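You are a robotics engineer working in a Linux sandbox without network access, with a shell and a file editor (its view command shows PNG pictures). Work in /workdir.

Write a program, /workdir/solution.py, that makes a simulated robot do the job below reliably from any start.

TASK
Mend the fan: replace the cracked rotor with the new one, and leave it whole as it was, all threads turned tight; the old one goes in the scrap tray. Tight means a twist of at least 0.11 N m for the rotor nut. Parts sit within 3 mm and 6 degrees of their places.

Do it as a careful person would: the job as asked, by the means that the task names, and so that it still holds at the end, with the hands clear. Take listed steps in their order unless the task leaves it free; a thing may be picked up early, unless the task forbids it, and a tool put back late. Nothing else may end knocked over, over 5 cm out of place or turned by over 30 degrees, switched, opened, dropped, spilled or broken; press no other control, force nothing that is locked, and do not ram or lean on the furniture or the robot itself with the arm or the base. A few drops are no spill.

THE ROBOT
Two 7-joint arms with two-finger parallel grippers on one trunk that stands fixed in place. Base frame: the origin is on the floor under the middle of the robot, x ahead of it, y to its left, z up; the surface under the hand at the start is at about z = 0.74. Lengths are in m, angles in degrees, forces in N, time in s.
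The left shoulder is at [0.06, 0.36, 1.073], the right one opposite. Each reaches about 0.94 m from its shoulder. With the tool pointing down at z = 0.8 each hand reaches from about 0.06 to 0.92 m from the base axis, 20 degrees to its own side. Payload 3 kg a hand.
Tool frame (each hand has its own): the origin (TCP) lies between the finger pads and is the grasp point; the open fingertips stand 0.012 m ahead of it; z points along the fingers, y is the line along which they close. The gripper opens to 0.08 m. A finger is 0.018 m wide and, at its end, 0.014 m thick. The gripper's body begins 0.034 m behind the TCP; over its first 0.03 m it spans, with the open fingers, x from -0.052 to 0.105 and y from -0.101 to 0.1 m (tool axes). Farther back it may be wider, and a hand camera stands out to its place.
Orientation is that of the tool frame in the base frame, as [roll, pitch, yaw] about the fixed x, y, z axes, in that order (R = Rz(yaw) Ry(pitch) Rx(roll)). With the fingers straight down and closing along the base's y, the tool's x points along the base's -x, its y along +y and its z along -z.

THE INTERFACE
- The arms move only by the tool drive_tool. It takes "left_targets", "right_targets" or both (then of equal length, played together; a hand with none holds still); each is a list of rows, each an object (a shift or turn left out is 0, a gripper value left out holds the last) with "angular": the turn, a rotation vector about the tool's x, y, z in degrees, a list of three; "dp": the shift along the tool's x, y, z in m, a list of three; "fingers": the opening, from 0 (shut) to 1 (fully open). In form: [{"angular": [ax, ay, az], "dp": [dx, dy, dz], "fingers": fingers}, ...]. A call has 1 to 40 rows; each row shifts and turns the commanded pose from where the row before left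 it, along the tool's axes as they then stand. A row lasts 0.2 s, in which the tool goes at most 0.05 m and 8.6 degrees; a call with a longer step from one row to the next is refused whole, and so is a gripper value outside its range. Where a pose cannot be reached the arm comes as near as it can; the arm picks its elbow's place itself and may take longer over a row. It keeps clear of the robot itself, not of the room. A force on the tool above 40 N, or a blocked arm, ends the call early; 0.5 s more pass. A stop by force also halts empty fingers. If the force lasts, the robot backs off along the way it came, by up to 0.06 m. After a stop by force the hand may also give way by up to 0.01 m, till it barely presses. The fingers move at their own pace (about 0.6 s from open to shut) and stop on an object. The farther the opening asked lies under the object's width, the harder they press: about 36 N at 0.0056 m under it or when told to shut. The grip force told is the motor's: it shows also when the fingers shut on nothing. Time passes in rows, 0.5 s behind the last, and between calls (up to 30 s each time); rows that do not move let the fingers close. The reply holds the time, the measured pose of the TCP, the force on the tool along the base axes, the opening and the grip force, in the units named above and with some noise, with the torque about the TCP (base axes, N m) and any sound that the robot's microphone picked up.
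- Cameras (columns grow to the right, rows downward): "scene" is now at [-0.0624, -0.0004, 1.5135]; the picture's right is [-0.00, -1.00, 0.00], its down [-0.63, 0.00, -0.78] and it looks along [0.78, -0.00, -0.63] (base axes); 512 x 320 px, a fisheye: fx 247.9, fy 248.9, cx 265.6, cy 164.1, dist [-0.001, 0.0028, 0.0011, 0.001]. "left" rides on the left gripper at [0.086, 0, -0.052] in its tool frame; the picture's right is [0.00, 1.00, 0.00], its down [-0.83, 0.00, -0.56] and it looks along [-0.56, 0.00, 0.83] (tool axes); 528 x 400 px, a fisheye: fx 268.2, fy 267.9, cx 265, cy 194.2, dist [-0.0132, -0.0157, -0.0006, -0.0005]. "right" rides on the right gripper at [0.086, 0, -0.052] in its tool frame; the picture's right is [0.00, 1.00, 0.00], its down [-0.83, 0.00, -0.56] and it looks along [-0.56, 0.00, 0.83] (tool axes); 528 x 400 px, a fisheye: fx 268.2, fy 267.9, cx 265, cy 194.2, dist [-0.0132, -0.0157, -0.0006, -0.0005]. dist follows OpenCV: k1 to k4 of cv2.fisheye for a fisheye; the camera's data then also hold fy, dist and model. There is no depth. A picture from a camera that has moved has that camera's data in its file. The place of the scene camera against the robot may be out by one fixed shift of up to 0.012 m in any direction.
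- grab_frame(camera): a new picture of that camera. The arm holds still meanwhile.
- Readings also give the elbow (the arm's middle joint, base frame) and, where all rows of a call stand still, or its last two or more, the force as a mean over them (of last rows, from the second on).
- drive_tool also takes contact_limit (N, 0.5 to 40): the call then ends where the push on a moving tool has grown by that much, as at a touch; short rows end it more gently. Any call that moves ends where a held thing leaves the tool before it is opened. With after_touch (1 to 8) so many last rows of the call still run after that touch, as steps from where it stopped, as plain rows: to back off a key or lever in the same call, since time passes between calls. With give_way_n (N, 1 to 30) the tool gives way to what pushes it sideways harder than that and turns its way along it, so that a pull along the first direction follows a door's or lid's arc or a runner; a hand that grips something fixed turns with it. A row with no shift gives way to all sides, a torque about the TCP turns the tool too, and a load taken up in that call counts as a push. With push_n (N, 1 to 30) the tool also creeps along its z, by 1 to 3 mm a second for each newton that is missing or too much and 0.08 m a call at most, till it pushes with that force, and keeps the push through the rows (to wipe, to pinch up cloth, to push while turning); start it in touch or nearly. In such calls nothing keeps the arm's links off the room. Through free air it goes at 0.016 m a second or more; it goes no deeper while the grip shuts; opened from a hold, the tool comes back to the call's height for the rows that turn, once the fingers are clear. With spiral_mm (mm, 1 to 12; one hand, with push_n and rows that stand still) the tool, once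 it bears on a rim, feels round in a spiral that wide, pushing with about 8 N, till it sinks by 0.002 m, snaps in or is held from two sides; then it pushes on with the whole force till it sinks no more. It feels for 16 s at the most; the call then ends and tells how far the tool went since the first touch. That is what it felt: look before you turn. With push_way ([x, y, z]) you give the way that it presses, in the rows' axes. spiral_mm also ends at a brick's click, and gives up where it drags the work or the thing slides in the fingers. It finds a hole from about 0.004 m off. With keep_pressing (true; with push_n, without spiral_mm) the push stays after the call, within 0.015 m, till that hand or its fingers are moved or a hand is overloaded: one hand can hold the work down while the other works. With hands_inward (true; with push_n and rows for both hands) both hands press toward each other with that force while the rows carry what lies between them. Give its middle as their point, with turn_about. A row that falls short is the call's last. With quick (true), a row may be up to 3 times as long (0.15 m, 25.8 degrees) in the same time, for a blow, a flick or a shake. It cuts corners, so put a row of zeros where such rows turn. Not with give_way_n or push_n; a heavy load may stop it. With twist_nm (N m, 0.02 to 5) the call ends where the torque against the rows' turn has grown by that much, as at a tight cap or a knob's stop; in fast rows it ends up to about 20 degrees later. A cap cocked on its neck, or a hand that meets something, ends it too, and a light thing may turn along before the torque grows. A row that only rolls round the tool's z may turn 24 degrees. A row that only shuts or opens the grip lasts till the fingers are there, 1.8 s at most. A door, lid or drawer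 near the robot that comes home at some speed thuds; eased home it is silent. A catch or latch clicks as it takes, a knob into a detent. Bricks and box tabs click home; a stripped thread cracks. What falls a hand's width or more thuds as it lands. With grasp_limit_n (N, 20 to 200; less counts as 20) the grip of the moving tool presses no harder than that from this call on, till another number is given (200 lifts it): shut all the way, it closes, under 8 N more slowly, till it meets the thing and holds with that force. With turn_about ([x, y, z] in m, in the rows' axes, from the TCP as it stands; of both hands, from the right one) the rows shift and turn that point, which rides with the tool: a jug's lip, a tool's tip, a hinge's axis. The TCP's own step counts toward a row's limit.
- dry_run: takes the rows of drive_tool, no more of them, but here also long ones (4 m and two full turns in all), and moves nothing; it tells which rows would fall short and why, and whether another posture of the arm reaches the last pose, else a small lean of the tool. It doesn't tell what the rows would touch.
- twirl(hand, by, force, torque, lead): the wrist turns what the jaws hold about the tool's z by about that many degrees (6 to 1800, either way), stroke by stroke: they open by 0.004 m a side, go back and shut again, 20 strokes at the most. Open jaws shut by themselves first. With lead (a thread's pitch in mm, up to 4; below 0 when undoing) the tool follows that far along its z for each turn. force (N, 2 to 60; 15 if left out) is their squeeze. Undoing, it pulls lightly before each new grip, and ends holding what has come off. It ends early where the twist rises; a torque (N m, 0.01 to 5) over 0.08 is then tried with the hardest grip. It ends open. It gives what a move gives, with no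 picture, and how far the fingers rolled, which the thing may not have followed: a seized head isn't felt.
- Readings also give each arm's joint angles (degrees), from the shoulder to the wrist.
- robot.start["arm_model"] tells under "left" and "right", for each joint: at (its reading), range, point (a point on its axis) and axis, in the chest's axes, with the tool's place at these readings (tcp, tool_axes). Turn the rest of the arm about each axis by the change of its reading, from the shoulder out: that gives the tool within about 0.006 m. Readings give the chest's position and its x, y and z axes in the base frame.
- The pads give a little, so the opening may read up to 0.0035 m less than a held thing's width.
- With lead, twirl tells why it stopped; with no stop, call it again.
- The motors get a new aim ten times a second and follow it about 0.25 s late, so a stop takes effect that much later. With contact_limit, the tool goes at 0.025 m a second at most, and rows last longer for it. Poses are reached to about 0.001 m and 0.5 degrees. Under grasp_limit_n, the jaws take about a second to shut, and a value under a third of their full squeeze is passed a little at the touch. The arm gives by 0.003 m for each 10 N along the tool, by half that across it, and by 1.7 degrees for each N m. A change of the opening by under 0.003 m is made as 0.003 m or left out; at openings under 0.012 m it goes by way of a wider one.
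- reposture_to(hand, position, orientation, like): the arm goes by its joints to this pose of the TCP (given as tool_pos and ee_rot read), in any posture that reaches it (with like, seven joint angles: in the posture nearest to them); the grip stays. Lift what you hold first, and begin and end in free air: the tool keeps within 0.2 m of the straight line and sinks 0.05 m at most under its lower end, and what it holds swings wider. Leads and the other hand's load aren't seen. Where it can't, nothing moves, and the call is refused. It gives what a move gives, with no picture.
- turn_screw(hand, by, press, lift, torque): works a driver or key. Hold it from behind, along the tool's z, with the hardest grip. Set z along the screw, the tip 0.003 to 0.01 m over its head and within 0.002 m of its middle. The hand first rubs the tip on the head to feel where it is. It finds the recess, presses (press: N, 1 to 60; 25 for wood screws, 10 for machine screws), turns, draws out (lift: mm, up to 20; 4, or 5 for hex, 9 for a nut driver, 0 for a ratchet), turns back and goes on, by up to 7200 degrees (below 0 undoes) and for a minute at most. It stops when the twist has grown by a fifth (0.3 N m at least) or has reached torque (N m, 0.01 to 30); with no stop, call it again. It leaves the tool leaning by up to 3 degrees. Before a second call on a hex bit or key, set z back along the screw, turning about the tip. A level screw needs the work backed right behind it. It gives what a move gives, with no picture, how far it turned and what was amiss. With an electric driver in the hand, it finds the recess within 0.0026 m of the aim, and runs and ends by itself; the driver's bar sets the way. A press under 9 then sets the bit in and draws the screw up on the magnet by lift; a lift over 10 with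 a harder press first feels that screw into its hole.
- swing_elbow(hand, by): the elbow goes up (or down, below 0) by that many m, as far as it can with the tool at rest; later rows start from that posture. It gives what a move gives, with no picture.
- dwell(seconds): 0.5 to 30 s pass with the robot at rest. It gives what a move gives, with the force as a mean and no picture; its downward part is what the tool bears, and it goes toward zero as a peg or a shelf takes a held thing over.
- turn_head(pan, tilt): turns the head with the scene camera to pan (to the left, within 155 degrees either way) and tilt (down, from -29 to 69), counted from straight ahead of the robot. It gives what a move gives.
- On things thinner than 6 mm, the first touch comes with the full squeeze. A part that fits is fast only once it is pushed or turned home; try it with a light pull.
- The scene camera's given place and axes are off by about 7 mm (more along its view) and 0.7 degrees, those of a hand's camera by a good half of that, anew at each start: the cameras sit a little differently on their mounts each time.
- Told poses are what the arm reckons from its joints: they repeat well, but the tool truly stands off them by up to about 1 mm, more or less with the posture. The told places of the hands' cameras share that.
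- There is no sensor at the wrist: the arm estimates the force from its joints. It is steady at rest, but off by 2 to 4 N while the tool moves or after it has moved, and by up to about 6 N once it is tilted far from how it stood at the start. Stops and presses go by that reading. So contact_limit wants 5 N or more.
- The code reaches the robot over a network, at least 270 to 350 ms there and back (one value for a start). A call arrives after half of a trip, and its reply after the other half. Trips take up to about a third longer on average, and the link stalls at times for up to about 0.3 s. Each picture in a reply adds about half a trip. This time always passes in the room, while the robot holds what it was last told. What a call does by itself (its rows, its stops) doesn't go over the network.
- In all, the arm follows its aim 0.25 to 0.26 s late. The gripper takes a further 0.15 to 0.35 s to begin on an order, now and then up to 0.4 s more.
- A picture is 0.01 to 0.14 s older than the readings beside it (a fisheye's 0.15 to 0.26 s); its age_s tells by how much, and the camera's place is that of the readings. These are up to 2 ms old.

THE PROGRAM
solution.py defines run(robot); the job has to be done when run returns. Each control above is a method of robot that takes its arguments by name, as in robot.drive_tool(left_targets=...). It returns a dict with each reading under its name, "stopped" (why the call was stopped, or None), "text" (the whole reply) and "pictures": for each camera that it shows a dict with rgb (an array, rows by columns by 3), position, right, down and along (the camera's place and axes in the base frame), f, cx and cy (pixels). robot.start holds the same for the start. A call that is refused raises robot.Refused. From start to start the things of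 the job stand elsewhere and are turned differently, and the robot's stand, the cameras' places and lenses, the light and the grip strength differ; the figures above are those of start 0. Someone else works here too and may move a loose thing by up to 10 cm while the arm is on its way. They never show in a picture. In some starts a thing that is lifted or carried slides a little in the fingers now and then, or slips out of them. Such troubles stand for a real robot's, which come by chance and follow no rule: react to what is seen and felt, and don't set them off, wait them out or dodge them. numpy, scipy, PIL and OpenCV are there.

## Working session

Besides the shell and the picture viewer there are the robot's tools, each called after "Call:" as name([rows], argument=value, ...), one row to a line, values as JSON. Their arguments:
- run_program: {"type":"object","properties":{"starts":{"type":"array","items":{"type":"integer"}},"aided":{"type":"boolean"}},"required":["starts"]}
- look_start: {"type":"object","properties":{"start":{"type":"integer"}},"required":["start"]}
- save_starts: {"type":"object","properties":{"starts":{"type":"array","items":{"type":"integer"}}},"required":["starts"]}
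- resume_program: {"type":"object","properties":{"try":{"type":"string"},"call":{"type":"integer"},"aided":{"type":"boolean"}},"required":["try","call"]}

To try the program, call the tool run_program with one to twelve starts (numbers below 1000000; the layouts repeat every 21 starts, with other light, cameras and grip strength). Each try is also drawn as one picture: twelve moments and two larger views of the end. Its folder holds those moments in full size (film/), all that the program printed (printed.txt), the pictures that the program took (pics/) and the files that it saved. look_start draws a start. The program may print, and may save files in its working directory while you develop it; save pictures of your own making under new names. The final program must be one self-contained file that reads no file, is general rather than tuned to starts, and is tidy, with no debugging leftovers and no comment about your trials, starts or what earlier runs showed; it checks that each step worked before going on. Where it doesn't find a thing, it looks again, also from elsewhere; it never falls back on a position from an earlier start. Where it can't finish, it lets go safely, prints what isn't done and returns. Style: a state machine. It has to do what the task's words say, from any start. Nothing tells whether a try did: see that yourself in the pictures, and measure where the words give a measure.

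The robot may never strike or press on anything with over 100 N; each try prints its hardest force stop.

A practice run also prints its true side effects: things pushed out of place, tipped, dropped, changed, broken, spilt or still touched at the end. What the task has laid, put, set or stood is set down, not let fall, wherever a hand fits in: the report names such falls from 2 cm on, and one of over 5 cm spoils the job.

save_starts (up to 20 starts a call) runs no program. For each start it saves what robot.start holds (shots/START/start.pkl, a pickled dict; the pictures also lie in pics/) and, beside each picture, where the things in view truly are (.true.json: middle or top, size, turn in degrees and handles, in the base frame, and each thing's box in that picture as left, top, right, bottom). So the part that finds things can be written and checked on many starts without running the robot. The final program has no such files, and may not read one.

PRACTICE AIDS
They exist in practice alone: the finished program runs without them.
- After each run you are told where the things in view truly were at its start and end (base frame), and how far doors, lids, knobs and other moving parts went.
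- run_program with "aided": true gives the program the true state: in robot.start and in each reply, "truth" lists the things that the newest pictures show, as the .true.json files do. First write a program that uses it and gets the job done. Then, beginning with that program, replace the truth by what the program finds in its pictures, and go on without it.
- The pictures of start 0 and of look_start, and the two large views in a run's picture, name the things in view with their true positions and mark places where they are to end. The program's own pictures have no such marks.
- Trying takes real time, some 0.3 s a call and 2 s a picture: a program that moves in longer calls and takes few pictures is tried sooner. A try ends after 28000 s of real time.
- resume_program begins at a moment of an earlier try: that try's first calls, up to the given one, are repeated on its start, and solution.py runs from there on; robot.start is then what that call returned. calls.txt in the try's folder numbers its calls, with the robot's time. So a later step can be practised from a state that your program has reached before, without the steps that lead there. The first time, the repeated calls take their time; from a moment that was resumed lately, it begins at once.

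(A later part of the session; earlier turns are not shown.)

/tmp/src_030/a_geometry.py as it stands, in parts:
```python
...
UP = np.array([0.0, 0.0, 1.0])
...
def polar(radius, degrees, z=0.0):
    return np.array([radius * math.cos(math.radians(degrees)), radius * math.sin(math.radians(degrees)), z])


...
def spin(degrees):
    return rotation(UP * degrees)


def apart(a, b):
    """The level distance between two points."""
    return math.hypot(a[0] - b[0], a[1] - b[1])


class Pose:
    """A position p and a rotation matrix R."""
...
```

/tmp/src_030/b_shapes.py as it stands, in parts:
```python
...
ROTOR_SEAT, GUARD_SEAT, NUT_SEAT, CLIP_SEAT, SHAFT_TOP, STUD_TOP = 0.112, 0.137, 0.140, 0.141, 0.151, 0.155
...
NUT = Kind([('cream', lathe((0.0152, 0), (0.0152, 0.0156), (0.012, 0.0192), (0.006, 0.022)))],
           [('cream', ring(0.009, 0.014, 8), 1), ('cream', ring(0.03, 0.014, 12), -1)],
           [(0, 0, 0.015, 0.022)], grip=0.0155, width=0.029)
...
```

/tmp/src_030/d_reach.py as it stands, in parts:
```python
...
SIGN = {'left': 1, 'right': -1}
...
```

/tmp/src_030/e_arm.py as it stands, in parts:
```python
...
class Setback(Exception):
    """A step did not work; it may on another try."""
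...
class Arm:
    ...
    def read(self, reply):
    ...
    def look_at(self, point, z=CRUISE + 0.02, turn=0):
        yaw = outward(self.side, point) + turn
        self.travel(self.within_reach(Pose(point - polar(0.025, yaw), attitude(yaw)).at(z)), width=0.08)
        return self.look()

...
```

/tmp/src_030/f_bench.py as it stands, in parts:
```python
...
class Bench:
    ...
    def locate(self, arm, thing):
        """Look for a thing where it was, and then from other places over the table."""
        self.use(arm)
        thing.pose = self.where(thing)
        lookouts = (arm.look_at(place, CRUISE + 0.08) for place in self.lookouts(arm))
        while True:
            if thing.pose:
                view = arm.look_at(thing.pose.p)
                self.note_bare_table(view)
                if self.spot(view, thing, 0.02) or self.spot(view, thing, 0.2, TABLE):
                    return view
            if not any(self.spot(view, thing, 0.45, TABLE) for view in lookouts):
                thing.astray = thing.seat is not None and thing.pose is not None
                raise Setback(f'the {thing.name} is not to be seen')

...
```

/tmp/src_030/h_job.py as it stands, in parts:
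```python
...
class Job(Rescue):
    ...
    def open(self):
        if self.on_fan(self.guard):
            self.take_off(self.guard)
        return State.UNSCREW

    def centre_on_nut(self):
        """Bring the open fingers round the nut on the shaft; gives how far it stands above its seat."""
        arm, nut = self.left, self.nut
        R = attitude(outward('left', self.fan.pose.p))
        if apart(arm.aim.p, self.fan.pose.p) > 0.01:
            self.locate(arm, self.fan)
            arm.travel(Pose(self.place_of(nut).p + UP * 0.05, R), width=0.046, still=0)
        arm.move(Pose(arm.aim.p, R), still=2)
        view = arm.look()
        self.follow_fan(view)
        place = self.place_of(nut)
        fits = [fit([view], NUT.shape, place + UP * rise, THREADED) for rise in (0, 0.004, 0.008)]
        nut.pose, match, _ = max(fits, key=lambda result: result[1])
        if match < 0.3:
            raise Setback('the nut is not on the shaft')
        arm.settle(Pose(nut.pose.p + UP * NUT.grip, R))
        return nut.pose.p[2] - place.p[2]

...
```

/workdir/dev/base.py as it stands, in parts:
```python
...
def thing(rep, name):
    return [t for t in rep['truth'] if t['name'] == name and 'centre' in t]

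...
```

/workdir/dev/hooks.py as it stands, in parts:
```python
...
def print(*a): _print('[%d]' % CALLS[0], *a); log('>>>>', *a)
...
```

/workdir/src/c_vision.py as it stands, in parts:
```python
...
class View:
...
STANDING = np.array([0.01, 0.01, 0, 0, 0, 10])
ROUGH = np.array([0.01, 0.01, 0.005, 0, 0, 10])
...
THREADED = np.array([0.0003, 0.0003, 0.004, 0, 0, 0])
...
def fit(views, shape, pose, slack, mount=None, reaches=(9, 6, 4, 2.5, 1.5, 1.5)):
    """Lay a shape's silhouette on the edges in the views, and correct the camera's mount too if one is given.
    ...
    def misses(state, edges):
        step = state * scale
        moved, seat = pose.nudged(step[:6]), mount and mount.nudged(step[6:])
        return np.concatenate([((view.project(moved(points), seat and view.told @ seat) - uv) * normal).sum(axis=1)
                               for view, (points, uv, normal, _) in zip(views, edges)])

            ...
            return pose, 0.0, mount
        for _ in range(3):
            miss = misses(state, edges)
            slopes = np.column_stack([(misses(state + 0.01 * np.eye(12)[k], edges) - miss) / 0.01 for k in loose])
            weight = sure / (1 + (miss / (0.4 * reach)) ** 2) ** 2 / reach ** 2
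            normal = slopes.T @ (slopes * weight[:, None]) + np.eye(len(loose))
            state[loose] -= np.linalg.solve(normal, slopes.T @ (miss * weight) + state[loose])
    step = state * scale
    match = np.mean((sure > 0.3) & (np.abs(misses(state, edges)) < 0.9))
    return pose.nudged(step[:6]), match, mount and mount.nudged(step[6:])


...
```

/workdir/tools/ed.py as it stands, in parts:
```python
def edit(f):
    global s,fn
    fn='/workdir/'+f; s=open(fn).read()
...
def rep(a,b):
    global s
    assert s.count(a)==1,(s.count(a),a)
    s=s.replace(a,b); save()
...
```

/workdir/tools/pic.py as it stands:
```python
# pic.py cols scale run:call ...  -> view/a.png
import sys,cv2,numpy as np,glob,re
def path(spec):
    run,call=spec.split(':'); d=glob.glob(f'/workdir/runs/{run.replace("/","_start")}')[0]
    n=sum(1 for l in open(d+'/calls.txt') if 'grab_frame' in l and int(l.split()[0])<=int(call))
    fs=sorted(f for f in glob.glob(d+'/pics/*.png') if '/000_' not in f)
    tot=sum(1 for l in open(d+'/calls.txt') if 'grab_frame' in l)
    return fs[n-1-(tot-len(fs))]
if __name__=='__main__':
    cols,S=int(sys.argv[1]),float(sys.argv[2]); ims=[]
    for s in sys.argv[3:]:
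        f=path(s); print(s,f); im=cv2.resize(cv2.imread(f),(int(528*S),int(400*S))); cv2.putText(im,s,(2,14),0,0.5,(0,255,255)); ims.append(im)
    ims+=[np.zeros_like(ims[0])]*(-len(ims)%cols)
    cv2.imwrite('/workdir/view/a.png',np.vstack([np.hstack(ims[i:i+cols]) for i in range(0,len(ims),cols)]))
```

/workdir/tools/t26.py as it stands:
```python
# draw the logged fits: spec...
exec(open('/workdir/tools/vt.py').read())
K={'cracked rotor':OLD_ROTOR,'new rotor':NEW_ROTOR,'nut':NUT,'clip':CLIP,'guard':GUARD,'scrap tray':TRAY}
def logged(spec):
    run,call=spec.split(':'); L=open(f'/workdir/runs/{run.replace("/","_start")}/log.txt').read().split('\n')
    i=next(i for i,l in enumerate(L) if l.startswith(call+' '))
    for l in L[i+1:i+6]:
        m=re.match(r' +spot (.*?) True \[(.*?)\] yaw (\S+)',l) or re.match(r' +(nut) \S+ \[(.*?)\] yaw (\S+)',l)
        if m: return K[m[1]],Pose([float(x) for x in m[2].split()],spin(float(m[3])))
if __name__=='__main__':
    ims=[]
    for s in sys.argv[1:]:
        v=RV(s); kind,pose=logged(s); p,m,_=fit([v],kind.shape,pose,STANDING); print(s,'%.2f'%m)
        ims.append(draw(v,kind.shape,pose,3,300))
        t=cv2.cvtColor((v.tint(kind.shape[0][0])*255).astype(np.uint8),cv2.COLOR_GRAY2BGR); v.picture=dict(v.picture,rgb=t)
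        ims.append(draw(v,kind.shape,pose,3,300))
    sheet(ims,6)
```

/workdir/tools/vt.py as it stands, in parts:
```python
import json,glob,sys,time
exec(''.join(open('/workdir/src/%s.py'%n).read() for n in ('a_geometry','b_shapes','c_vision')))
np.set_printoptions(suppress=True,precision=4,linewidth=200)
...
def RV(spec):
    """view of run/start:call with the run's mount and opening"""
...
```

View /workdir/view/a.png

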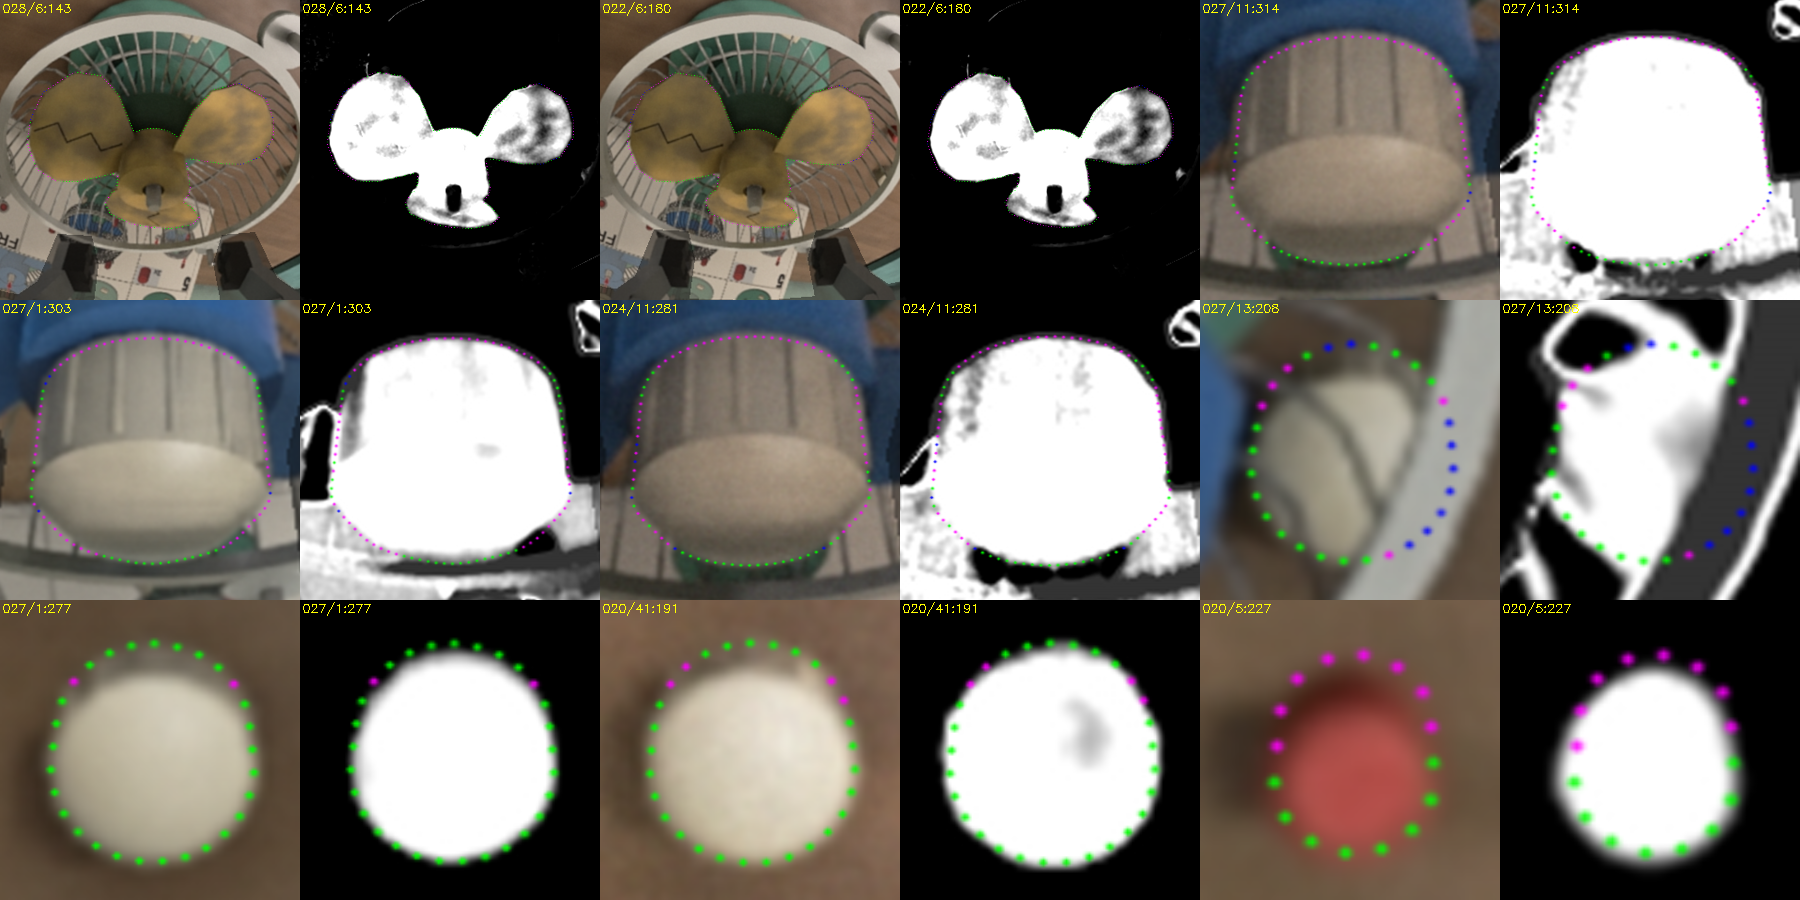

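```bash
cd /workdir; python3 - <<'E'
exec(open('/workdir/tools/ed.py').read())
edit('src/c_vision.py')
rep("""    match = np.mean((sure > 0.3) & (np.abs(misses(state, edges)) < 0.9))
""","""    tolerance = np.interp(np.linalg.norm(pose.p - views[0].camera.p), (0.15, 0.2), (1.2, 0.9))
    match = np.mean((sure > 0.3) & (np.abs(misses(state, edges)) < tolerance))
""")
E
cat > tools/t27.py <<'E'
__name__='x'
exec(open('/workdir/tools/t26.py').read())
import collections
old={}; exec(''.join(open('/tmp/src_030/%s.py'%n).read() for n in ('a_geometry','b_shapes','c_vision')),old)
Q=collections.defaultdict(list)
for f in glob.glob('/workdir/runs/0[12]*/log.txt'):
    if int(f.split('/')[3][:3]) not in (19,20,21,22,24,27,28): continue
    call=0
    for l in open(f):
        m=re.match(r'(\d+) ',l)
        if m: call=m[1]
        m=re.match(r' +spot (.*?) True .* q (\S+)',l) or re.match(r' +(nut )-?\d.* q (\S+)',l)
        if m and int(call)>32 and m[1]!='fan': Q[m[1]].append((float(m[2]),f.split('/')[3].replace('_start','/')+':'+call))
rng=np.random.default_rng(0)
for k,L in Q.items():
    L.sort(); seen=set(); print(repr(k)); false=[]
    for q,s in L:
        st=s.split('/')[1].split(':')[0]
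        if st in seen: continue
        seen.add(st)
        v=RV(s); kind,pose=logged(s); sl=(THREADED,) if k=='nut ' else (STANDING,ROUGH)
        if len(seen)<7: print('  ',s,q,'d %.2f'%np.linalg.norm(pose.p-v.camera.p),*['%.2f'%max(F([v],kind.shape,pose,x)[1] for x in sl) for F in (old['fit'],fit)],end=' |')
        for i in range(4):
            g=pose+polar(rng.uniform(0.012,0.08),rng.uniform(0,360)); p,m,_=fit([v],kind.shape,g,sl[-1])
            if apart(p.p,pose.p)>0.004: false.append((round(m,2),round(old['fit']([v],kind.shape,g,sl[-1])[1],2)))
        if len(seen)>24: break
    print('\n   false',[(float(a),float(b)) for a,b in sorted(false)[-5:]])
E
time python3 tools/t27.py
```

```text
'guard'
   027/1:339 0.63 d 0.20 0.66 0.66 |   020/36:251 0.69 d 0.16 0.89 0.92 |   024/3:288 0.7 d 0.20 0.70 0.70 |   027/6:93 0.71 d 0.17 0.73 0.78 |   019/13:222 0.72 d 0.16 0.95 0.95 |   024/9:106 0.73 d 0.21 0.73 0.73 |
   false [(0.24, 0.24), (0.24, 0.24), (0.26, 0.26), (0.28, 0.28), (0.29, 0.29)]
'nut '
   027/11:314 0.31 d 0.11 0.31 0.44 |   027/1:303 0.32 d 0.10 0.33 0.51 |   027/8:244 0.36 d 0.11 0.38 0.54 |   027/3:221 0.41 d 0.10 0.52 0.76 |   028/13:135 0.45 d 0.10 0.46 0.52 |   020/41:136 0.47 d 0.10 0.47 0.53 |
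   false [(0.3, 0.26), (0.33, 0.27), (0.38, 0.38), (0.5, 0.43), (0.5, 0.45)]
'cracked rotor'
   028/6:143 0.52 d 0.15 0.87 0.93 |   020/39:151 0.56 d 0.15 0.79 0.84 |   022/7:490 0.58 d 0.15 0.93 0.93 |   021/107:152 0.59 d 0.15 0.90 0.93 |   024/1:309 0.59 d 0.34 0.94 0.94 |   022/11:216 0.62 d 0.17 0.85 0.86 |
   false [(0.14, 0.14), (0.21, 0.21), (0.33, 0.33), (0.38, 0.32), (0.39, 0.39)]
'scrap tray'
   022/8:515 0.77 d 0.33 0.93 0.93 |   024/9:382 0.78 d 0.33 0.91 0.91 |   020/29:146 0.8 d 0.33 0.84 0.84 |   021/100:305 0.84 d 0.33 0.91 0.91 |   021/102:151 0.84 d 0.34 0.93 0.93 |   022/12:189 0.84 d 0.33 0.91 0.91 |
   false [(0.5, 0.5), (0.51, 0.51), (0.54, 0.54), (0.56, 0.56), (0.56, 0.56)]
'new rotor'
   024/1:34 0.73 d 0.15 0.99 1.00 |   020/6:166 0.77 d 0.16 1.00 1.00 |   022/11:59 0.79 d 0.15 0.94 0.99 |   022/7:332 0.81 d 0.15 0.98 0.99 |   028/0:230 0.92 d 0.15 0.92 0.98 |   019/8:33 0.93 d 0.33 1.00 1.00 |
   false [(0.13, 0.13), (0.13, 0.13), (0.14, 0.14), (0.16, 0.15), (0.2, 0.2)]
'nut'
   027/13:208 0.52 d 0.32 0.31 0.31 |   027/1:277 0.52 d 0.32 0.93 0.93 |   020/41:191 0.59 d 0.32 0.83 0.83 |   028/0:280 0.59 d 0.13 0.59 0.64 |   027/5:180 0.64 d 0.33 0.64 0.64 |   028/4:310 0.67 d 0.14 0.73 0.74 |
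   false [(0.31, 0.31), (0.31, 0.31), (0.32, 0.32), (0.34, 0.31), (0.35, 0.35)]
'clip'
   020/5:227 0.56 d 0.33 0.56 0.56 |   021/110:226 0.56 d 0.34 0.56 0.56 |   027/11:501 0.56 d 0.33 0.56 0.56 |   028/3:354 0.58 d 0.75 0.58 0.58 |   020/41:278 0.62 d 0.32 0.62 0.62 |   021/103:259 0.62 d 0.33 0.62 0.62 |
   false [(0.12, 0.12), (0.12, 0.12), (0.19, 0.19), (0.19, 0.19), (0.25, 0.25)]
real	0m27.713s
user	0m26.776s
sys	0m0.209s
```

```bash
cd /workdir; cat > tools/t28.py <<'E'
__name__='x'
exec(open('/workdir/tools/t26.py').read())
old={}; exec(''.join(open('/tmp/src_030/%s.py'%n).read() for n in ('a_geometry','b_shapes','c_vision')),old)
T=[];F=[]
def both(v,place): return [max(f([v],NUT.shape,place+UP*r,THREADED)[1] for r in (0,0.004,0.008)) for f in (old['fit'],fit)]
for f in glob.glob('/workdir/runs/0[12]*/log.txt'):
    if int(f.split('/')[3][:3]) not in (20,21,27): continue
    call=0; fan=None
    for l in open(f):
        m=re.match(r'(\d+) ',l)
        if m: call=m[1]
        s=f.split('/')[3].replace('_start','/')+':'+str(call)
        m=re.match(r' +(?:spot )?fan \w+ \[(.*?)\] yaw (\S+)',l)
        if m: fan=Pose([float(x) for x in m[1].split()],spin(float(m[2])))
        if re.match(r' +nut -?\d',l): T.append(both(RV(s),fan+UP*NUT_SEAT))
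        m=re.match(r' +spot cracked rotor True \[(.*?)\]',l)
        if m and float(m[1].split()[2])>0.8:
            v=RV(s)
            if v.tool.p[2]<0.95: F.append(both(v,fan+UP*NUT_SEAT))
print(len(T),np.percentile(T,[0,1,5,50],axis=0).T.round(2)); print(len(F),np.percentile(F,[50,90,100],axis=0).T.round(2))
E
time python3 tools/t28.py
```

```text
261 [[0.32 0.33 0.49 0.64]
 [0.41 0.49 0.56 0.74]]
36 [[0.18 0.23 0.27]
 [0.23 0.28 0.31]]
real	0m24.055s
user	0m22.880s
sys	0m0.398s
```

```bash
cd /workdir; python3 - <<'E'
exec(open('/workdir/tools/ed.py').read())
edit('src/c_vision.py')
rep("(0.15, 0.2), (1.2, 0.9))","(0.12, 0.17), (1.2, 0.9))")
edit('src/h_job.py')
rep("""        if match < 0.3:
            raise Setback('the nut is not on the shaft')
""","""        if match < 0.35:
            nut.astray = True
            raise Setback('the nut is not on the shaft')
""")
edit('src/f_bench.py')
rep('''        """Look for a thing where it was, and then from other places over the table."""
''','''        """Look from two sides for a thing where it was, and then from other places over the table."""
''')
rep("""            if thing.pose:
                view = arm.look_at(thing.pose.p)
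""","""            for turn in (0, -70) if thing.pose else ():
                view = arm.look_at(thing.pose.p, turn=turn * SIGN[arm.side])
""")
E
tools/build.sh; cat tools/fake.py | head -50; timeout 500 python3 tools/fake.py 0 6 2>&1 | cut -c1-160 | head -30
```

```text
1672 solution.py
# flow/planning smoke test with perfect senses: fake.py start...
import sys,json,pickle,time,traceback; sys.path.insert(0,'/workdir')
import solution as S
from solution import *
class R:
    class Refused(Exception): pass
    def __init__(s,n):
        s.start=pickle.load(open(f'/workdir/shots/{n}/start.pkl','rb')); s.n=0; s.rows=0
        s.P={k:Pose(s.start[k+'_tool_pos'],Rotation.from_euler('xyz',s.start[k+'_ee_rot'],degrees=True).as_matrix()) for k in SIGN}; s.o={k:0.08 for k in SIGN}
    def rep(s):
        d={'text':'snap'}
        for k,P in s.P.items():
            d.update({k+'_tool_pos':P.p,k+'_ee_rot':Rotation.from_matrix(P.R).as_euler('xyz',degrees=True),k+'_force':[0,0,0],k+'_moment':[0,0,.5*any(f.name=='move' for f in traceback.extract_stack()[-5:])],k+'_opening':s.o[k],k+'_grasp_force':0,k+'_joint angles':[0]*6+[float(Posture(k,P.p,P.R).roll)]})
        return d
    def drive_tool(s,**kw):
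        s.n+=1
        for k in SIGN:
            bad=0
            for r in kw.get(k+'_targets',[]):
                s.rows+=1
                assert np.linalg.norm(r.get('dp',0))<=0.05 and np.linalg.norm(r.get('angular',0))<=8.6,r
                s.P[k]=s.P[k]@Pose(r.get('dp',[0,0,0]),rotation(r.get('angular',[0,0,0])))
                if 'fingers' in r: assert 0<=r['fingers']<=1; s.o[k]=r['fingers']*0.08
                p=Posture(k,s.P[k].p,s.P[k].R)
                if not p.reachable(): bad=(s.P[k].p.round(3),*[round(float(x),3) for x in (p.span,p.bend,p.twist,p.roll)])
            if bad and (s.__dict__.setdefault('m',[]).append(0) or len(s.m)<4): print('   unreachable',k,bad,[f.name for f in traceback.extract_stack()[-7:-2]])
        return s.rep()
    def dry_run(s,**k): print("dry",len(k["right_targets"]),end=" "); return {'text':''}
    def dwell(s,**k): return s.rep()
    def twirl(s,by,**k):
        s.o['left']=0.029 if by<0 else 0.037
        return {**s.rep(),'stopped':'come off' if by<0 else 'twist'}
def spot(s,view,t,r,z=None):
    if t.pose is None: t.pose=upright(TRUE[t.name],TABLE)
    return True
def grasp(s,arm,part,w=None): arm.robot.o[arm.side]=arm.opening=w or part.kind.width
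def sink(s,z,beyond=0,limit=6,step=0): s.move(s.aim.at(z)); return 0
_sd=Bench.set_down
def sd(s,arm,tool,tilt=0):
    p=arm.load; _sd(s,arm,tool,tilt); print('  ',arm.side[0],p.name,(p.pose.p-s.fan_home.pose.p)[:2].round(2),tilt or '',end=';')
Bench.spot=spot; Bench.grasp=grasp; Arm.sink=sink; Bench.set_down=sd
Arm.look=lambda s:None; Bench.note_bare_table=lambda s,v:None; Arm.check_hold=lambda a,v=0:a.mind_load()
Arm.bear_down=lambda s,t,f,stride:s.move(t)
S.fit=lambda v,sh,p,sl,m=None,reaches=0:(p,1,m)
S.find_mount=lambda v,k,p:(p,1,Pose())
def make(n):
    global TRUE
    T={t['name']:t['centre'] for c in ('scene','right','left') for t in json.load(open(f'/workdir/shots/{n}/pics/000_{c}.true.json'))['things'] if 'centre' in t}
    f=np.array(T['little desk fan'])+(0.011,0,0) if 'little desk fan' in T else np.array(T['scrap tray'])-(0.095,-0.4,0); TRUE={'fan':f,'scrap tray':f+(0.095,-0.4,0),'new rotor':T['new rotor']}
    r=R(n); j=Job(r); d=j.cells-TRUE['fan']
0 [0.71 0.15] [0.751, -0.03, 0.754]
   r new rotor [-0.11 -0.22] ;dry 22    l clip [-0.03  0.24] ;dry 20    l clip [-0.09  0.24] ;dry 26    l clip [-0.03  0.3 ] ;   l guard [-0.05  0.44] ;   l nut
   calls 187 rows 1680 cpu 15
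6 [0.76 0.1 ] [0.695, -0.092, 0.754]
dry 31    l clip [-0.04  0.25] ;dry 22    l clip [0.02 0.25] ;dry 26    l clip [-0.04  0.19] ;   l guard [-0.04  0.43] ;   l nut [-0.1   0.25] ;   r cracked rot
   calls 180 rows 1753 cpu 11
```

Call:
run_program(starts=[134,135,136,137,140,141,142,143,144,145,159,180])

```text
start 134: the program ran to its end; ended at 1056 s after 349 calls; force stops 0; side effects: none; picture: runs/032_start134/film.png
truly, at the start (base frame, m): new rotor middle [0.843, -0.075, 0.754], turned -93.0 degrees; front fan guard middle [0.699, 0.15, 0.901], turned -90.0 degrees; rotor nut middle [0.71, 0.15, 0.891], turned -90.0 degrees; guard clip middle [0.611, 0.15, 0.89], turned -90.0 degrees; guard clip middle [0.76, 0.064, 0.89], turned -90.0 degrees; guard clip middle [0.76, 0.236, 0.89], turned -90.0 degrees; cracked rotor middle [0.71, 0.143, 0.866], turned -90.0 degrees; scrap tray top [0.805, -0.25, 0.744], turned -90.0 degrees; scrap tray middle [0.805, -0.25, 0.752], turned -90.0 degrees; little desk fan middle [0.699, 0.15, 0.816], turned -90.0 degrees
truly, at the end (base frame, m): new rotor middle [0.71, 0.141, 0.866], turned -90.0 degrees; front fan guard middle [0.699, 0.149, 0.901], turned -91.0 degrees; rotor nut middle [0.71, 0.149, 0.891], turned -175.0 degrees; guard clip middle [0.611, 0.15, 0.89], turned -11.0 degrees; guard clip middle [0.759, 0.063, 0.89], turned -73.0 degrees; guard clip middle [0.761, 0.234, 0.89], turned 6.0 degrees; cracked rotor middle [0.803, -0.259, 0.758], turned -105.0 degrees; scrap tray top [0.805, -0.25, 0.744], turned -90.0 degrees; little desk fan middle [0.7, 0.149, 0.816], turned -91.0 degrees
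The fan is mended and the cracked rotor is in the tray.

start 135: the program ran to its end; ended at 1587 s after 504 calls; force stops 0; side effects: none; picture: runs/032_start135/film.png
truly, at the start (base frame, m): new rotor middle [0.811, -0.11, 0.754], turned 77.0 degrees; front fan guard middle [0.699, 0.1, 0.901], turned -90.0 degrees; rotor nut middle [0.71, 0.1, 0.891], turned -90.0 degrees; guard clip middle [0.611, 0.1, 0.89], turned -90.0 degrees; guard clip middle [0.76, 0.014, 0.89], turned -90.0 degrees; guard clip middle [0.76, 0.186, 0.89], turned -90.0 degrees; cracked rotor middle [0.71, 0.093, 0.866], turned -90.0 degrees; scrap tray top [0.805, -0.3, 0.744], turned -90.0 degrees; little desk fan middle [0.699, 0.1, 0.816], turned -90.0 degrees
truly, at the end (base frame, m): new rotor middle [0.703, 0.105, 0.866], turned 149.0 degrees; front fan guard middle [0.698, 0.1, 0.901], turned -91.0 degrees; rotor nut middle [0.709, 0.1, 0.891], turned 60.0 degrees; guard clip middle [0.61, 0.102, 0.89], turned -144.0 degrees; guard clip middle [0.757, 0.014, 0.89], turned -72.0 degrees; guard clip middle [0.76, 0.185, 0.89], turned -7.0 degrees; cracked rotor middle [0.805, -0.307, 0.758], turned -105.0 degrees; scrap tray top [0.805, -0.3, 0.744], turned -90.0 degrees; scrap tray middle [0.805, -0.3, 0.752], turned -90.0 degrees
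While trying to turn the nut on tight: the nut slipped out of the fingers.
While trying to turn the nut on tight: the nut slipped out of the fingers.
While trying to put the guard back: the guard slipped out of the fingers.
The fan is mended and the cracked rotor is in the tray.

start 136: the program ran to its end; ended at 1115 s after 358 calls; force stops 0; side effects: none; picture: runs/032_start136/film.png
truly, at the start (base frame, m): new rotor middle [0.831, -0.064, 0.754], turned 172.0 degrees; front fan guard middle [0.699, 0.15, 0.901], turned -90.0 degrees; rotor nut middle [0.71, 0.15, 0.891], turned -90.0 degrees; guard clip middle [0.611, 0.15, 0.89], turned -90.0 degrees; guard clip middle [0.76, 0.064, 0.89], turned -90.0 degrees; guard clip middle [0.76, 0.236, 0.89], turned -90.0 degrees; cracked rotor middle [0.71, 0.143, 0.866], turned -90.0 degrees; scrap tray top [0.805, -0.25, 0.744], turned -90.0 degrees; little desk fan middle [0.699, 0.15, 0.816], turned -90.0 degrees
truly, at the end (base frame, m): new rotor middle [0.691, 0.168, 0.866], turned 139.0 degrees; front fan guard middle [0.686, 0.165, 0.901], turned -101.0 degrees; rotor nut middle [0.697, 0.163, 0.891], turned 153.0 degrees; guard clip middle [0.6, 0.182, 0.89], turned -141.0 degrees; guard clip middle [0.73, 0.07, 0.89], turned -83.0 degrees; guard clip middle [0.762, 0.238, 0.89], turned 20.0 degrees; cracked rotor middle [0.803, -0.26, 0.758], turned -105.0 degrees; scrap tray top [0.805, -0.25, 0.744], turned -90.0 degrees; little desk fan middle [0.687, 0.165, 0.816], turned -101.0 degrees
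The fan is mended and the cracked rotor is in the tray.

start 137: the program ran to its end; ended at 1119 s after 351 calls; force stops 0; side effects: none; picture: runs/032_start137/film.png
truly, at the start (base frame, m): new rotor middle [0.804, -0.042, 0.754], turned 179.0 degrees; front fan guard middle [0.749, 0.15, 0.901], turned -90.0 degrees; rotor nut middle [0.76, 0.15, 0.891], turned -90.0 degrees; guard clip middle [0.661, 0.15, 0.89], turned -90.0 degrees; guard clip middle [0.81, 0.064, 0.89], turned -90.0 degrees; guard clip middle [0.81, 0.236, 0.89], turned -90.0 degrees; cracked rotor middle [0.76, 0.143, 0.866], turned -90.0 degrees; scrap tray top [0.855, -0.25, 0.744], turned -90.0 degrees; little desk fan middle [0.749, 0.15, 0.816], turned -90.0 degrees; scrap tray middle [0.855, -0.25, 0.752], turned -90.0 degrees
truly, at the end (base frame, m): new rotor middle [0.752, 0.151, 0.866], turned 150.0 degrees; front fan guard middle [0.747, 0.148, 0.901], turned -91.0 degrees; rotor nut middle [0.758, 0.148, 0.891], turned -43.0 degrees; guard clip middle [0.659, 0.149, 0.89], turned -142.0 degrees; guard clip middle [0.806, 0.062, 0.89], turned -74.0 degrees; guard clip middle [0.808, 0.233, 0.89], turned 11.0 degrees; cracked rotor middle [0.85, -0.252, 0.758], turned -165.0 degrees; scrap tray top [0.855, -0.25, 0.744], turned -90.0 degrees
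While trying to bring the new rotor within reach: the new rotor is no longer where it was.
The fan is mended and the cracked rotor is in the tray.

start 140: the program ran to its end; ended at 1055 s after 330 calls; force stops 0; side effects: none; picture: runs/032_start140/film.png
truly, at the start (base frame, m): new rotor middle [0.707, -0.008, 0.754], turned -20.0 degrees; front fan guard middle [0.699, 0.2, 0.901], turned -90.0 degrees; rotor nut middle [0.71, 0.2, 0.891], turned -90.0 degrees; guard clip middle [0.611, 0.2, 0.89], turned -90.0 degrees; guard clip middle [0.76, 0.114, 0.89], turned -90.0 degrees; guard clip middle [0.76, 0.286, 0.89], turned -90.0 degrees; cracked rotor middle [0.71, 0.193, 0.866], turned -90.0 degrees; scrap tray top [0.805, -0.2, 0.744], turned -90.0 degrees; little desk fan middle [0.699, 0.2, 0.816], turned -90.0 degrees; scrap tray middle [0.805, -0.2, 0.752], turned -90.0 degrees
truly, at the end (base frame, m): new rotor middle [0.715, 0.204, 0.866], turned 29.0 degrees; front fan guard middle [0.698, 0.2, 0.901], turned -91.0 degrees; rotor nut middle [0.709, 0.2, 0.891], turned 3.0 degrees; guard clip middle [0.61, 0.202, 0.89], turned -158.0 degrees; guard clip middle [0.757, 0.113, 0.89], turned -88.0 degrees; guard clip middle [0.76, 0.285, 0.89], turned 26.0 degrees; cracked rotor middle [0.799, -0.203, 0.758], turned -164.0 degrees; scrap tray top [0.805, -0.2, 0.744], turned -90.0 degrees; little desk fan middle [0.698, 0.2, 0.816], turned -91.0 degrees
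The fan is mended and the cracked rotor is in the tray.

start 141: the program ran to its end; ended at 540 s after 145 calls; force stops 0; side effects: fn rotor old is still touched; picture: runs/032_start141/film.png
truly, at the start (base frame, m): new rotor middle [0.716, -0.016, 0.754], turned 98.0 degrees; front fan guard middle [0.749, 0.2, 0.901], turned -90.0 degrees; rotor nut middle [0.76, 0.2, 0.891], turned -90.0 degrees; guard clip middle [0.661, 0.2, 0.89], turned -90.0 degrees; guard clip middle [0.81, 0.114, 0.89], turned -90.0 degrees; guard clip middle [0.81, 0.286, 0.89], turned -90.0 degrees; cracked rotor middle [0.76, 0.193, 0.866], turned -90.0 degrees; scrap tray top [0.855, -0.2, 0.744], turned -90.0 degrees; little desk fan middle [0.749, 0.2, 0.816], turned -90.0 degrees; scrap tray middle [0.855, -0.2, 0.752], turned -90.0 degrees
truly, at the end (base frame, m): new rotor middle [0.716, -0.016, 0.754], turned 98.0 degrees; front fan guard middle [0.719, 0.659, 0.763], turned -15.0 degrees; rotor nut middle [0.781, 0.45, 0.751], turned -6.0 degrees; guard clip middle [0.72, 0.508, 0.749], turned -107.0 degrees; guard clip middle [0.721, 0.449, 0.749], turned -15.0 degrees; guard clip middle [0.663, 0.451, 0.749], turned -30.0 degrees; cracked rotor middle [0.502, 0.412, 1.025], turned -75.0 degrees; scrap tray top [0.855, -0.2, 0.744], turned -90.0 degrees; little desk fan middle [0.749, 0.201, 0.816], turned -89.0 degrees
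While trying to take the cracked rotor off: there is no room for the cracked rotor.
While trying to take the cracked rotor off: there is no room for the cracked rotor.
While trying to take the cracked rotor off: there is no room for the cracked rotor.
While trying to take the cracked rotor off: there is no room for the cracked rotor.
While trying to take the cracked rotor off: there is no room for the cracked rotor.
While trying to take the cracked rotor off: there is no room for the cracked rotor.
While trying to take the cracked rotor off: there is no room for the cracked rotor.
While trying to take the cracked rotor off: there is no room for the cracked rotor.
While withdrawing: there is no room for the cracked rotor.
Not done: take the cracked rotor off; put the new rotor on; turn the nut on tight; put the guard back; press the clips home; lay the cracked rotor in the scrap tray.

start 142: the program ran to its end; ended at 1017 s after 328 calls; force stops 0; side effects: none; picture: runs/032_start142/film.png
truly, at the start (base frame, m): new rotor middle [0.684, -0.057, 0.754], turned -40.0 degrees; front fan guard middle [0.699, 0.15, 0.901], turned -90.0 degrees; rotor nut middle [0.71, 0.15, 0.891], turned -90.0 degrees; guard clip middle [0.611, 0.15, 0.89], turned -90.0 degrees; guard clip middle [0.76, 0.064, 0.89], turned -90.0 degrees; guard clip middle [0.76, 0.236, 0.89], turned -90.0 degrees; cracked rotor middle [0.71, 0.143, 0.866], turned -90.0 degrees; scrap tray top [0.805, -0.25, 0.744], turned -90.0 degrees; scrap tray middle [0.805, -0.25, 0.752], turned -90.0 degrees; little desk fan middle [0.699, 0.15, 0.816], turned -90.0 degrees
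truly, at the end (base frame, m): new rotor middle [0.715, 0.152, 0.866], turned 28.0 degrees; front fan guard middle [0.697, 0.149, 0.901], turned -93.0 degrees; rotor nut middle [0.709, 0.149, 0.891], turned 179.0 degrees; guard clip middle [0.61, 0.154, 0.89], turned -100.0 degrees; guard clip middle [0.754, 0.06, 0.89], turned -76.0 degrees; guard clip middle [0.763, 0.232, 0.89], turned 34.0 degrees; cracked rotor middle [0.803, -0.256, 0.758], turned -105.0 degrees; scrap tray top [0.805, -0.25, 0.744], turned -90.0 degrees; little desk fan middle [0.698, 0.149, 0.816], turned -93.0 degrees
The fan is mended and the cracked rotor is in the tray.

start 143: the program ran to its end; ended at 3649 s after 1194 calls; force stops 1, the hardest at 46 N; side effects: fn clip0 on the floor; picture: runs/032_start143/film.png
truly, at the start (base frame, m): new rotor middle [0.716, -0.057, 0.754], turned -177.0 degrees; front fan guard middle [0.699, 0.15, 0.901], turned -90.0 degrees; rotor nut middle [0.71, 0.15, 0.891], turned -90.0 degrees; guard clip middle [0.611, 0.15, 0.89], turned -90.0 degrees; guard clip middle [0.76, 0.064, 0.89], turned -90.0 degrees; guard clip middle [0.76, 0.236, 0.89], turned -90.0 degrees; cracked rotor middle [0.71, 0.143, 0.866], turned -90.0 degrees; scrap tray top [0.805, -0.25, 0.744], turned -90.0 degrees; little desk fan middle [0.699, 0.15, 0.816], turned -90.0 degrees; scrap tray middle [0.805, -0.25, 0.752], turned -90.0 degrees
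truly, at the end (base frame, m): new rotor middle [0.709, 0.144, 0.866], turned -91.0 degrees; front fan guard middle [0.714, 0.141, 0.901], turned 29.0 degrees; rotor nut middle [0.708, 0.152, 0.891], turned 163.0 degrees; guard clip middle [0.756, 0.065, 0.89], turned -98.0 degrees; guard clip middle [0.759, 0.236, 0.89], turned 75.0 degrees; cracked rotor middle [0.806, -0.258, 0.758], turned -105.0 degrees; scrap tray top [0.805, -0.25, 0.744], turned -90.0 degrees; little desk fan middle [0.698, 0.152, 0.816], turned -91.0 degrees
While trying to lift the guard off: the guard slipped out of the fingers.
While trying to lift the guard off: the left arm stopped: stopped in row 9 (left hand): the force on the tool passed its limit at 46 N (the readings are from after the stop); the commanded pose is now the measured one.
While trying to press the clips home: the clip is not to be seen.
While trying to press the clips home: the clip is lost.
While trying to press the clips home: the clip is lost.
While trying to press the clips home: the clip is lost.
While trying to press the clips home: the clip is lost.
While trying to press the clips home: the clip is lost.
While trying to press the clips home: the clip is lost.
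While trying to press the clips home: the clip is lost.
Not done: press the clips home; lay the cracked rotor in the scrap tray.

start 144: the program ran to its end; ended at 1656 s after 508 calls; force stops 0; side effects: none; picture: runs/032_start144/film.png
truly, at the start (base frame, m): new rotor middle [0.816, -0.042, 0.754], turned 13.0 degrees; front fan guard middle [0.699, 0.15, 0.901], turned -90.0 degrees; rotor nut middle [0.71, 0.15, 0.891], turned -90.0 degrees; guard clip middle [0.611, 0.15, 0.89], turned -90.0 degrees; guard clip middle [0.76, 0.064, 0.89], turned -90.0 degrees; guard clip middle [0.76, 0.236, 0.89], turned -90.0 degrees; cracked rotor middle [0.71, 0.143, 0.866], turned -90.0 degrees; scrap tray top [0.805, -0.25, 0.744], turned -90.0 degrees; little desk fan middle [0.699, 0.15, 0.816], turned -90.0 degrees; scrap tray middle [0.805, -0.25, 0.752], turned -90.0 degrees
truly, at the end (base frame, m): new rotor middle [0.709, 0.143, 0.866], turned -91.0 degrees; front fan guard middle [0.697, 0.15, 0.901], turned -91.0 degrees; rotor nut middle [0.708, 0.151, 0.891], turned 166.0 degrees; guard clip middle [0.609, 0.153, 0.89], turned -14.0 degrees; guard clip middle [0.756, 0.064, 0.89], turned 118.0 degrees; guard clip middle [0.76, 0.235, 0.89], turned 18.0 degrees; cracked rotor middle [0.802, -0.259, 0.758], turned -105.0 degrees; scrap tray top [0.805, -0.25, 0.744], turned -90.0 degrees; little desk fan middle [0.698, 0.151, 0.816], turned -91.0 degrees
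While trying to pull the clips off: the clip slipped out of the fingers.
While trying to put the guard back: the guard slipped out of the fingers.
The fan is mended and the cracked rotor is in the tray.

start 145: the program ran to its end; ended at 1011 s after 333 calls; force stops 0; side effects: none; picture: runs/032_start145/film.png
truly, at the start (base frame, m): new rotor middle [0.645, -0.037, 0.754], turned -91.0 degrees; front fan guard middle [0.699, 0.15, 0.901], turned -90.0 degrees; rotor nut middle [0.71, 0.15, 0.891], turned -90.0 degrees; guard clip middle [0.611, 0.15, 0.89], turned -90.0 degrees; guard clip middle [0.76, 0.064, 0.89], turned -90.0 degrees; guard clip middle [0.76, 0.236, 0.89], turned -90.0 degrees; cracked rotor middle [0.71, 0.143, 0.866], turned -90.0 degrees; scrap tray top [0.805, -0.25, 0.744], turned -90.0 degrees; little desk fan middle [0.699, 0.15, 0.816], turned -90.0 degrees
truly, at the end (base frame, m): new rotor middle [0.709, 0.142, 0.866], turned -91.0 degrees; front fan guard middle [0.697, 0.149, 0.901], turned -91.0 degrees; rotor nut middle [0.709, 0.15, 0.891], turned 168.0 degrees; guard clip middle [0.61, 0.151, 0.89], turned -99.0 degrees; guard clip middle [0.757, 0.064, 0.89], turned -71.0 degrees; guard clip middle [0.759, 0.235, 0.89], turned 24.0 degrees; cracked rotor middle [0.803, -0.261, 0.758], turned -105.0 degrees; scrap tray top [0.805, -0.25, 0.744], turned -90.0 degrees; little desk fan middle [0.698, 0.15, 0.816], turned -91.0 degrees
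The fan is mended and the cracked rotor is in the tray.

start 159: the program ran to its end; ended at 1031 s after 342 calls; force stops 0; side effects: none; picture: runs/032_start159/film.png
truly, at the start (base frame, m): new rotor middle [0.765, -0.092, 0.754], turned -2.0 degrees; front fan guard middle [0.699, 0.1, 0.901], turned -90.0 degrees; rotor nut middle [0.71, 0.1, 0.891], turned -90.0 degrees; guard clip middle [0.611, 0.1, 0.89], turned -90.0 degrees; guard clip middle [0.76, 0.014, 0.89], turned -90.0 degrees; guard clip middle [0.76, 0.186, 0.89], turned -90.0 degrees; cracked rotor middle [0.71, 0.093, 0.866], turned -90.0 degrees; scrap tray top [0.805, -0.3, 0.744], turned -90.0 degrees; little desk fan middle [0.699, 0.1, 0.816], turned -90.0 degrees
truly, at the end (base frame, m): new rotor middle [0.707, 0.095, 0.866], turned -95.0 degrees; front fan guard middle [0.697, 0.102, 0.901], turned -95.0 degrees; rotor nut middle [0.708, 0.101, 0.891], turned 164.0 degrees; guard clip middle [0.61, 0.11, 0.89], turned -166.0 degrees; guard clip middle [0.75, 0.011, 0.89], turned -17.0 degrees; guard clip middle [0.765, 0.182, 0.89], turned 21.0 degrees; cracked rotor middle [0.804, -0.309, 0.758], turned -104.0 degrees; scrap tray top [0.805, -0.3, 0.744], turned -90.0 degrees; scrap tray middle [0.805, -0.3, 0.752], turned -90.0 degrees
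The fan is mended and the cracked rotor is in the tray.

start 180: the program ran to its end; ended at 1180 s after 370 calls; force stops 0; side effects: none; picture: runs/032_start180/film.png
truly, at the start (base frame, m): new rotor middle [0.765, -0.092, 0.754], turned -2.0 degrees; front fan guard middle [0.699, 0.1, 0.901], turned -90.0 degrees; rotor nut middle [0.71, 0.1, 0.891], turned -90.0 degrees; guard clip middle [0.611, 0.1, 0.89], turned -90.0 degrees; guard clip middle [0.76, 0.014, 0.89], turned -90.0 degrees; guard clip middle [0.76, 0.186, 0.89], turned -90.0 degrees; cracked rotor middle [0.71, 0.093, 0.866], turned -90.0 degrees; scrap tray top [0.805, -0.3, 0.744], turned -90.0 degrees; little desk fan middle [0.699, 0.1, 0.816], turned -90.0 degrees; scrap tray middle [0.805, -0.3, 0.752], turned -90.0 degrees
truly, at the end (base frame, m): new rotor middle [0.685, 0.101, 0.866], turned -103.0 degrees; front fan guard middle [0.656, 0.539, 0.763], turned -15.0 degrees; rotor nut middle [0.687, 0.108, 0.896], turned 177.0 degrees; guard clip middle [0.66, 0.289, 0.749], turned -149.0 degrees; guard clip middle [0.664, 0.348, 0.749], turned -56.0 degrees; cracked rotor middle [0.802, -0.308, 0.758], turned -104.0 degrees; scrap tray top [0.805, -0.3, 0.744], turned -90.0 degrees; scrap tray middle [0.805, -0.3, 0.752], turned -90.0 degrees; little desk fan middle [0.677, 0.111, 0.816], turned -103.0 degrees
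While trying to turn the nut on tight: the nut is not on the shaft.
While trying to turn the nut on tight: the nut is caught.
While trying to turn the nut on tight: the nut is caught.
While trying to turn the nut on tight: the nut is caught.
While trying to turn the nut on tight: the nut is caught.
While trying to turn the nut on tight: the nut is caught.
While trying to turn the nut on tight: the nut is caught.
While trying to turn the nut on tight: the nut is caught.
Not done: turn the nut on tight; put the guard back; press the clips home; lay the cracked rotor in the scrap tray.
```

```bash
cd /workdir; rm -rf /tmp/src_032; cp -r src /tmp/src_032; cat > tools/cl.sh <<'E'
awk -v a=$2 -v b=$3 '$1>=a&&$1<=b{printf "%s:%d:%s ", $1,$2,substr($4,1,2)}' runs/${1/\//_start}/calls.txt; echo
E
bash tools/cl.sh 032/180 170 240; bash tools/cl.sh 032/141 125 145;  bash tools/cl.sh 032/143 85 170
```

```text
170:583:dr 171:583:gr 172:586:dr 173:588:dr 174:590:dr 175:591:dr 176:595:dr 177:599:dr 178:599:gr 179:602:dr 180:602:gr 181:608:dr 182:609:gr 183:611:dr 184:613:dr 185:615:dr 186:615:gr 187:617:dr 188:621:dr 189:621:gr 190:623:dr 191:629:dr 192:630:dr 193:632:dr 194:634:dr 195:635:gr 196:637:dr 197:637:gr 198:640:dr 199:641:gr 200:647:dr 201:648:gr 202:650:dr 203:651:dr 204:652:dr 205:654:dr 206:655:dr 207:656:gr 208:658:dr 209:663:dr 210:663:gr 211:665:dr 212:667:dr 213:711:tw 214:716:dr 215:717:gr 216:721:dr 217:721:gr 218:725:dr 219:725:gr 220:729:dr 221:730:gr 222:734:dr 223:734:gr 224:746:dr 225:746:gr 226:751:dr 227:752:gr 228:757:dr 229:757:gr 230:762:dr 231:762:gr 232:773:dr 233:777:dr 234:779:dr 235:780:dr 236:782:dr 237:783:dr 238:786:dr 239:787:gr 240:791:dr 
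125:447:dr 126:498:tw 127:500:dr 128:508:dr 129:508:gr 130:511:dr 131:514:dr 132:515:dr 133:516:dr 134:520:dr 135:520:gr 136:522:dr 137:523:gr 138:526:dr 139:526:gr 140:528:dr 141:530:dr 142:532:dr 143:533:gr 144:536:dr 145:539:dr 
85:228:dr 86:236:dr 87:236:gr 88:239:dr 89:242:dr 90:243:dr 91:244:dr 92:249:dr 93:249:gr 94:253:dr 95:253:gr 96:255:dr 97:256:dr 98:258:dr 99:260:dr 100:260:gr 101:263:dr 102:265:dr 103:267:dw 104:271:dr 105:271:gr 106:275:dr 107:276:gr 108:280:dr 109:280:gr 110:284:dr 111:284:gr 112:297:dr 113:300:dr 114:300:gr 115:307:dr 116:307:gr 117:315:dr 118:315:gr 119:322:dr 120:322:gr 121:333:dr 122:337:dr 123:341:dr 124:342:dr 125:346:dr 126:346:gr 127:356:dr 128:360:dr 129:361:gr 130:363:dr 131:367:dr 132:368:dr 133:370:dr 134:372:dw 135:381:dr 136:383:dr 137:384:gr 138:388:dr 139:388:gr 140:392:dr 141:392:gr 142:396:dr 143:396:gr 144:410:dr 145:413:dr 146:413:gr 147:420:dr 148:421:gr 149:428:dr 150:428:gr 151:435:dr 152:436:gr 153:444:dr 154:444:gr 155:447:dr 156:448:dr 157:449:gr 158:451:dr 159:452:dr 160:458:tw 161:460:dr 162:460:gr 163:461:dr 164:529:tw 165:533:dr 166:533:gr 167:535:dr 168:536:dr 169:537:dr 170:538:dr 
```

```bash
cd /workdir; python3 tools/pic.py 3 1.0 032/180:210 032/180:215 032/180:225 032/180:227 032/180:229 032/180:231 032/141:137 032/141:139 032/141:143 >/dev/null
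```

```text
(no output)
```

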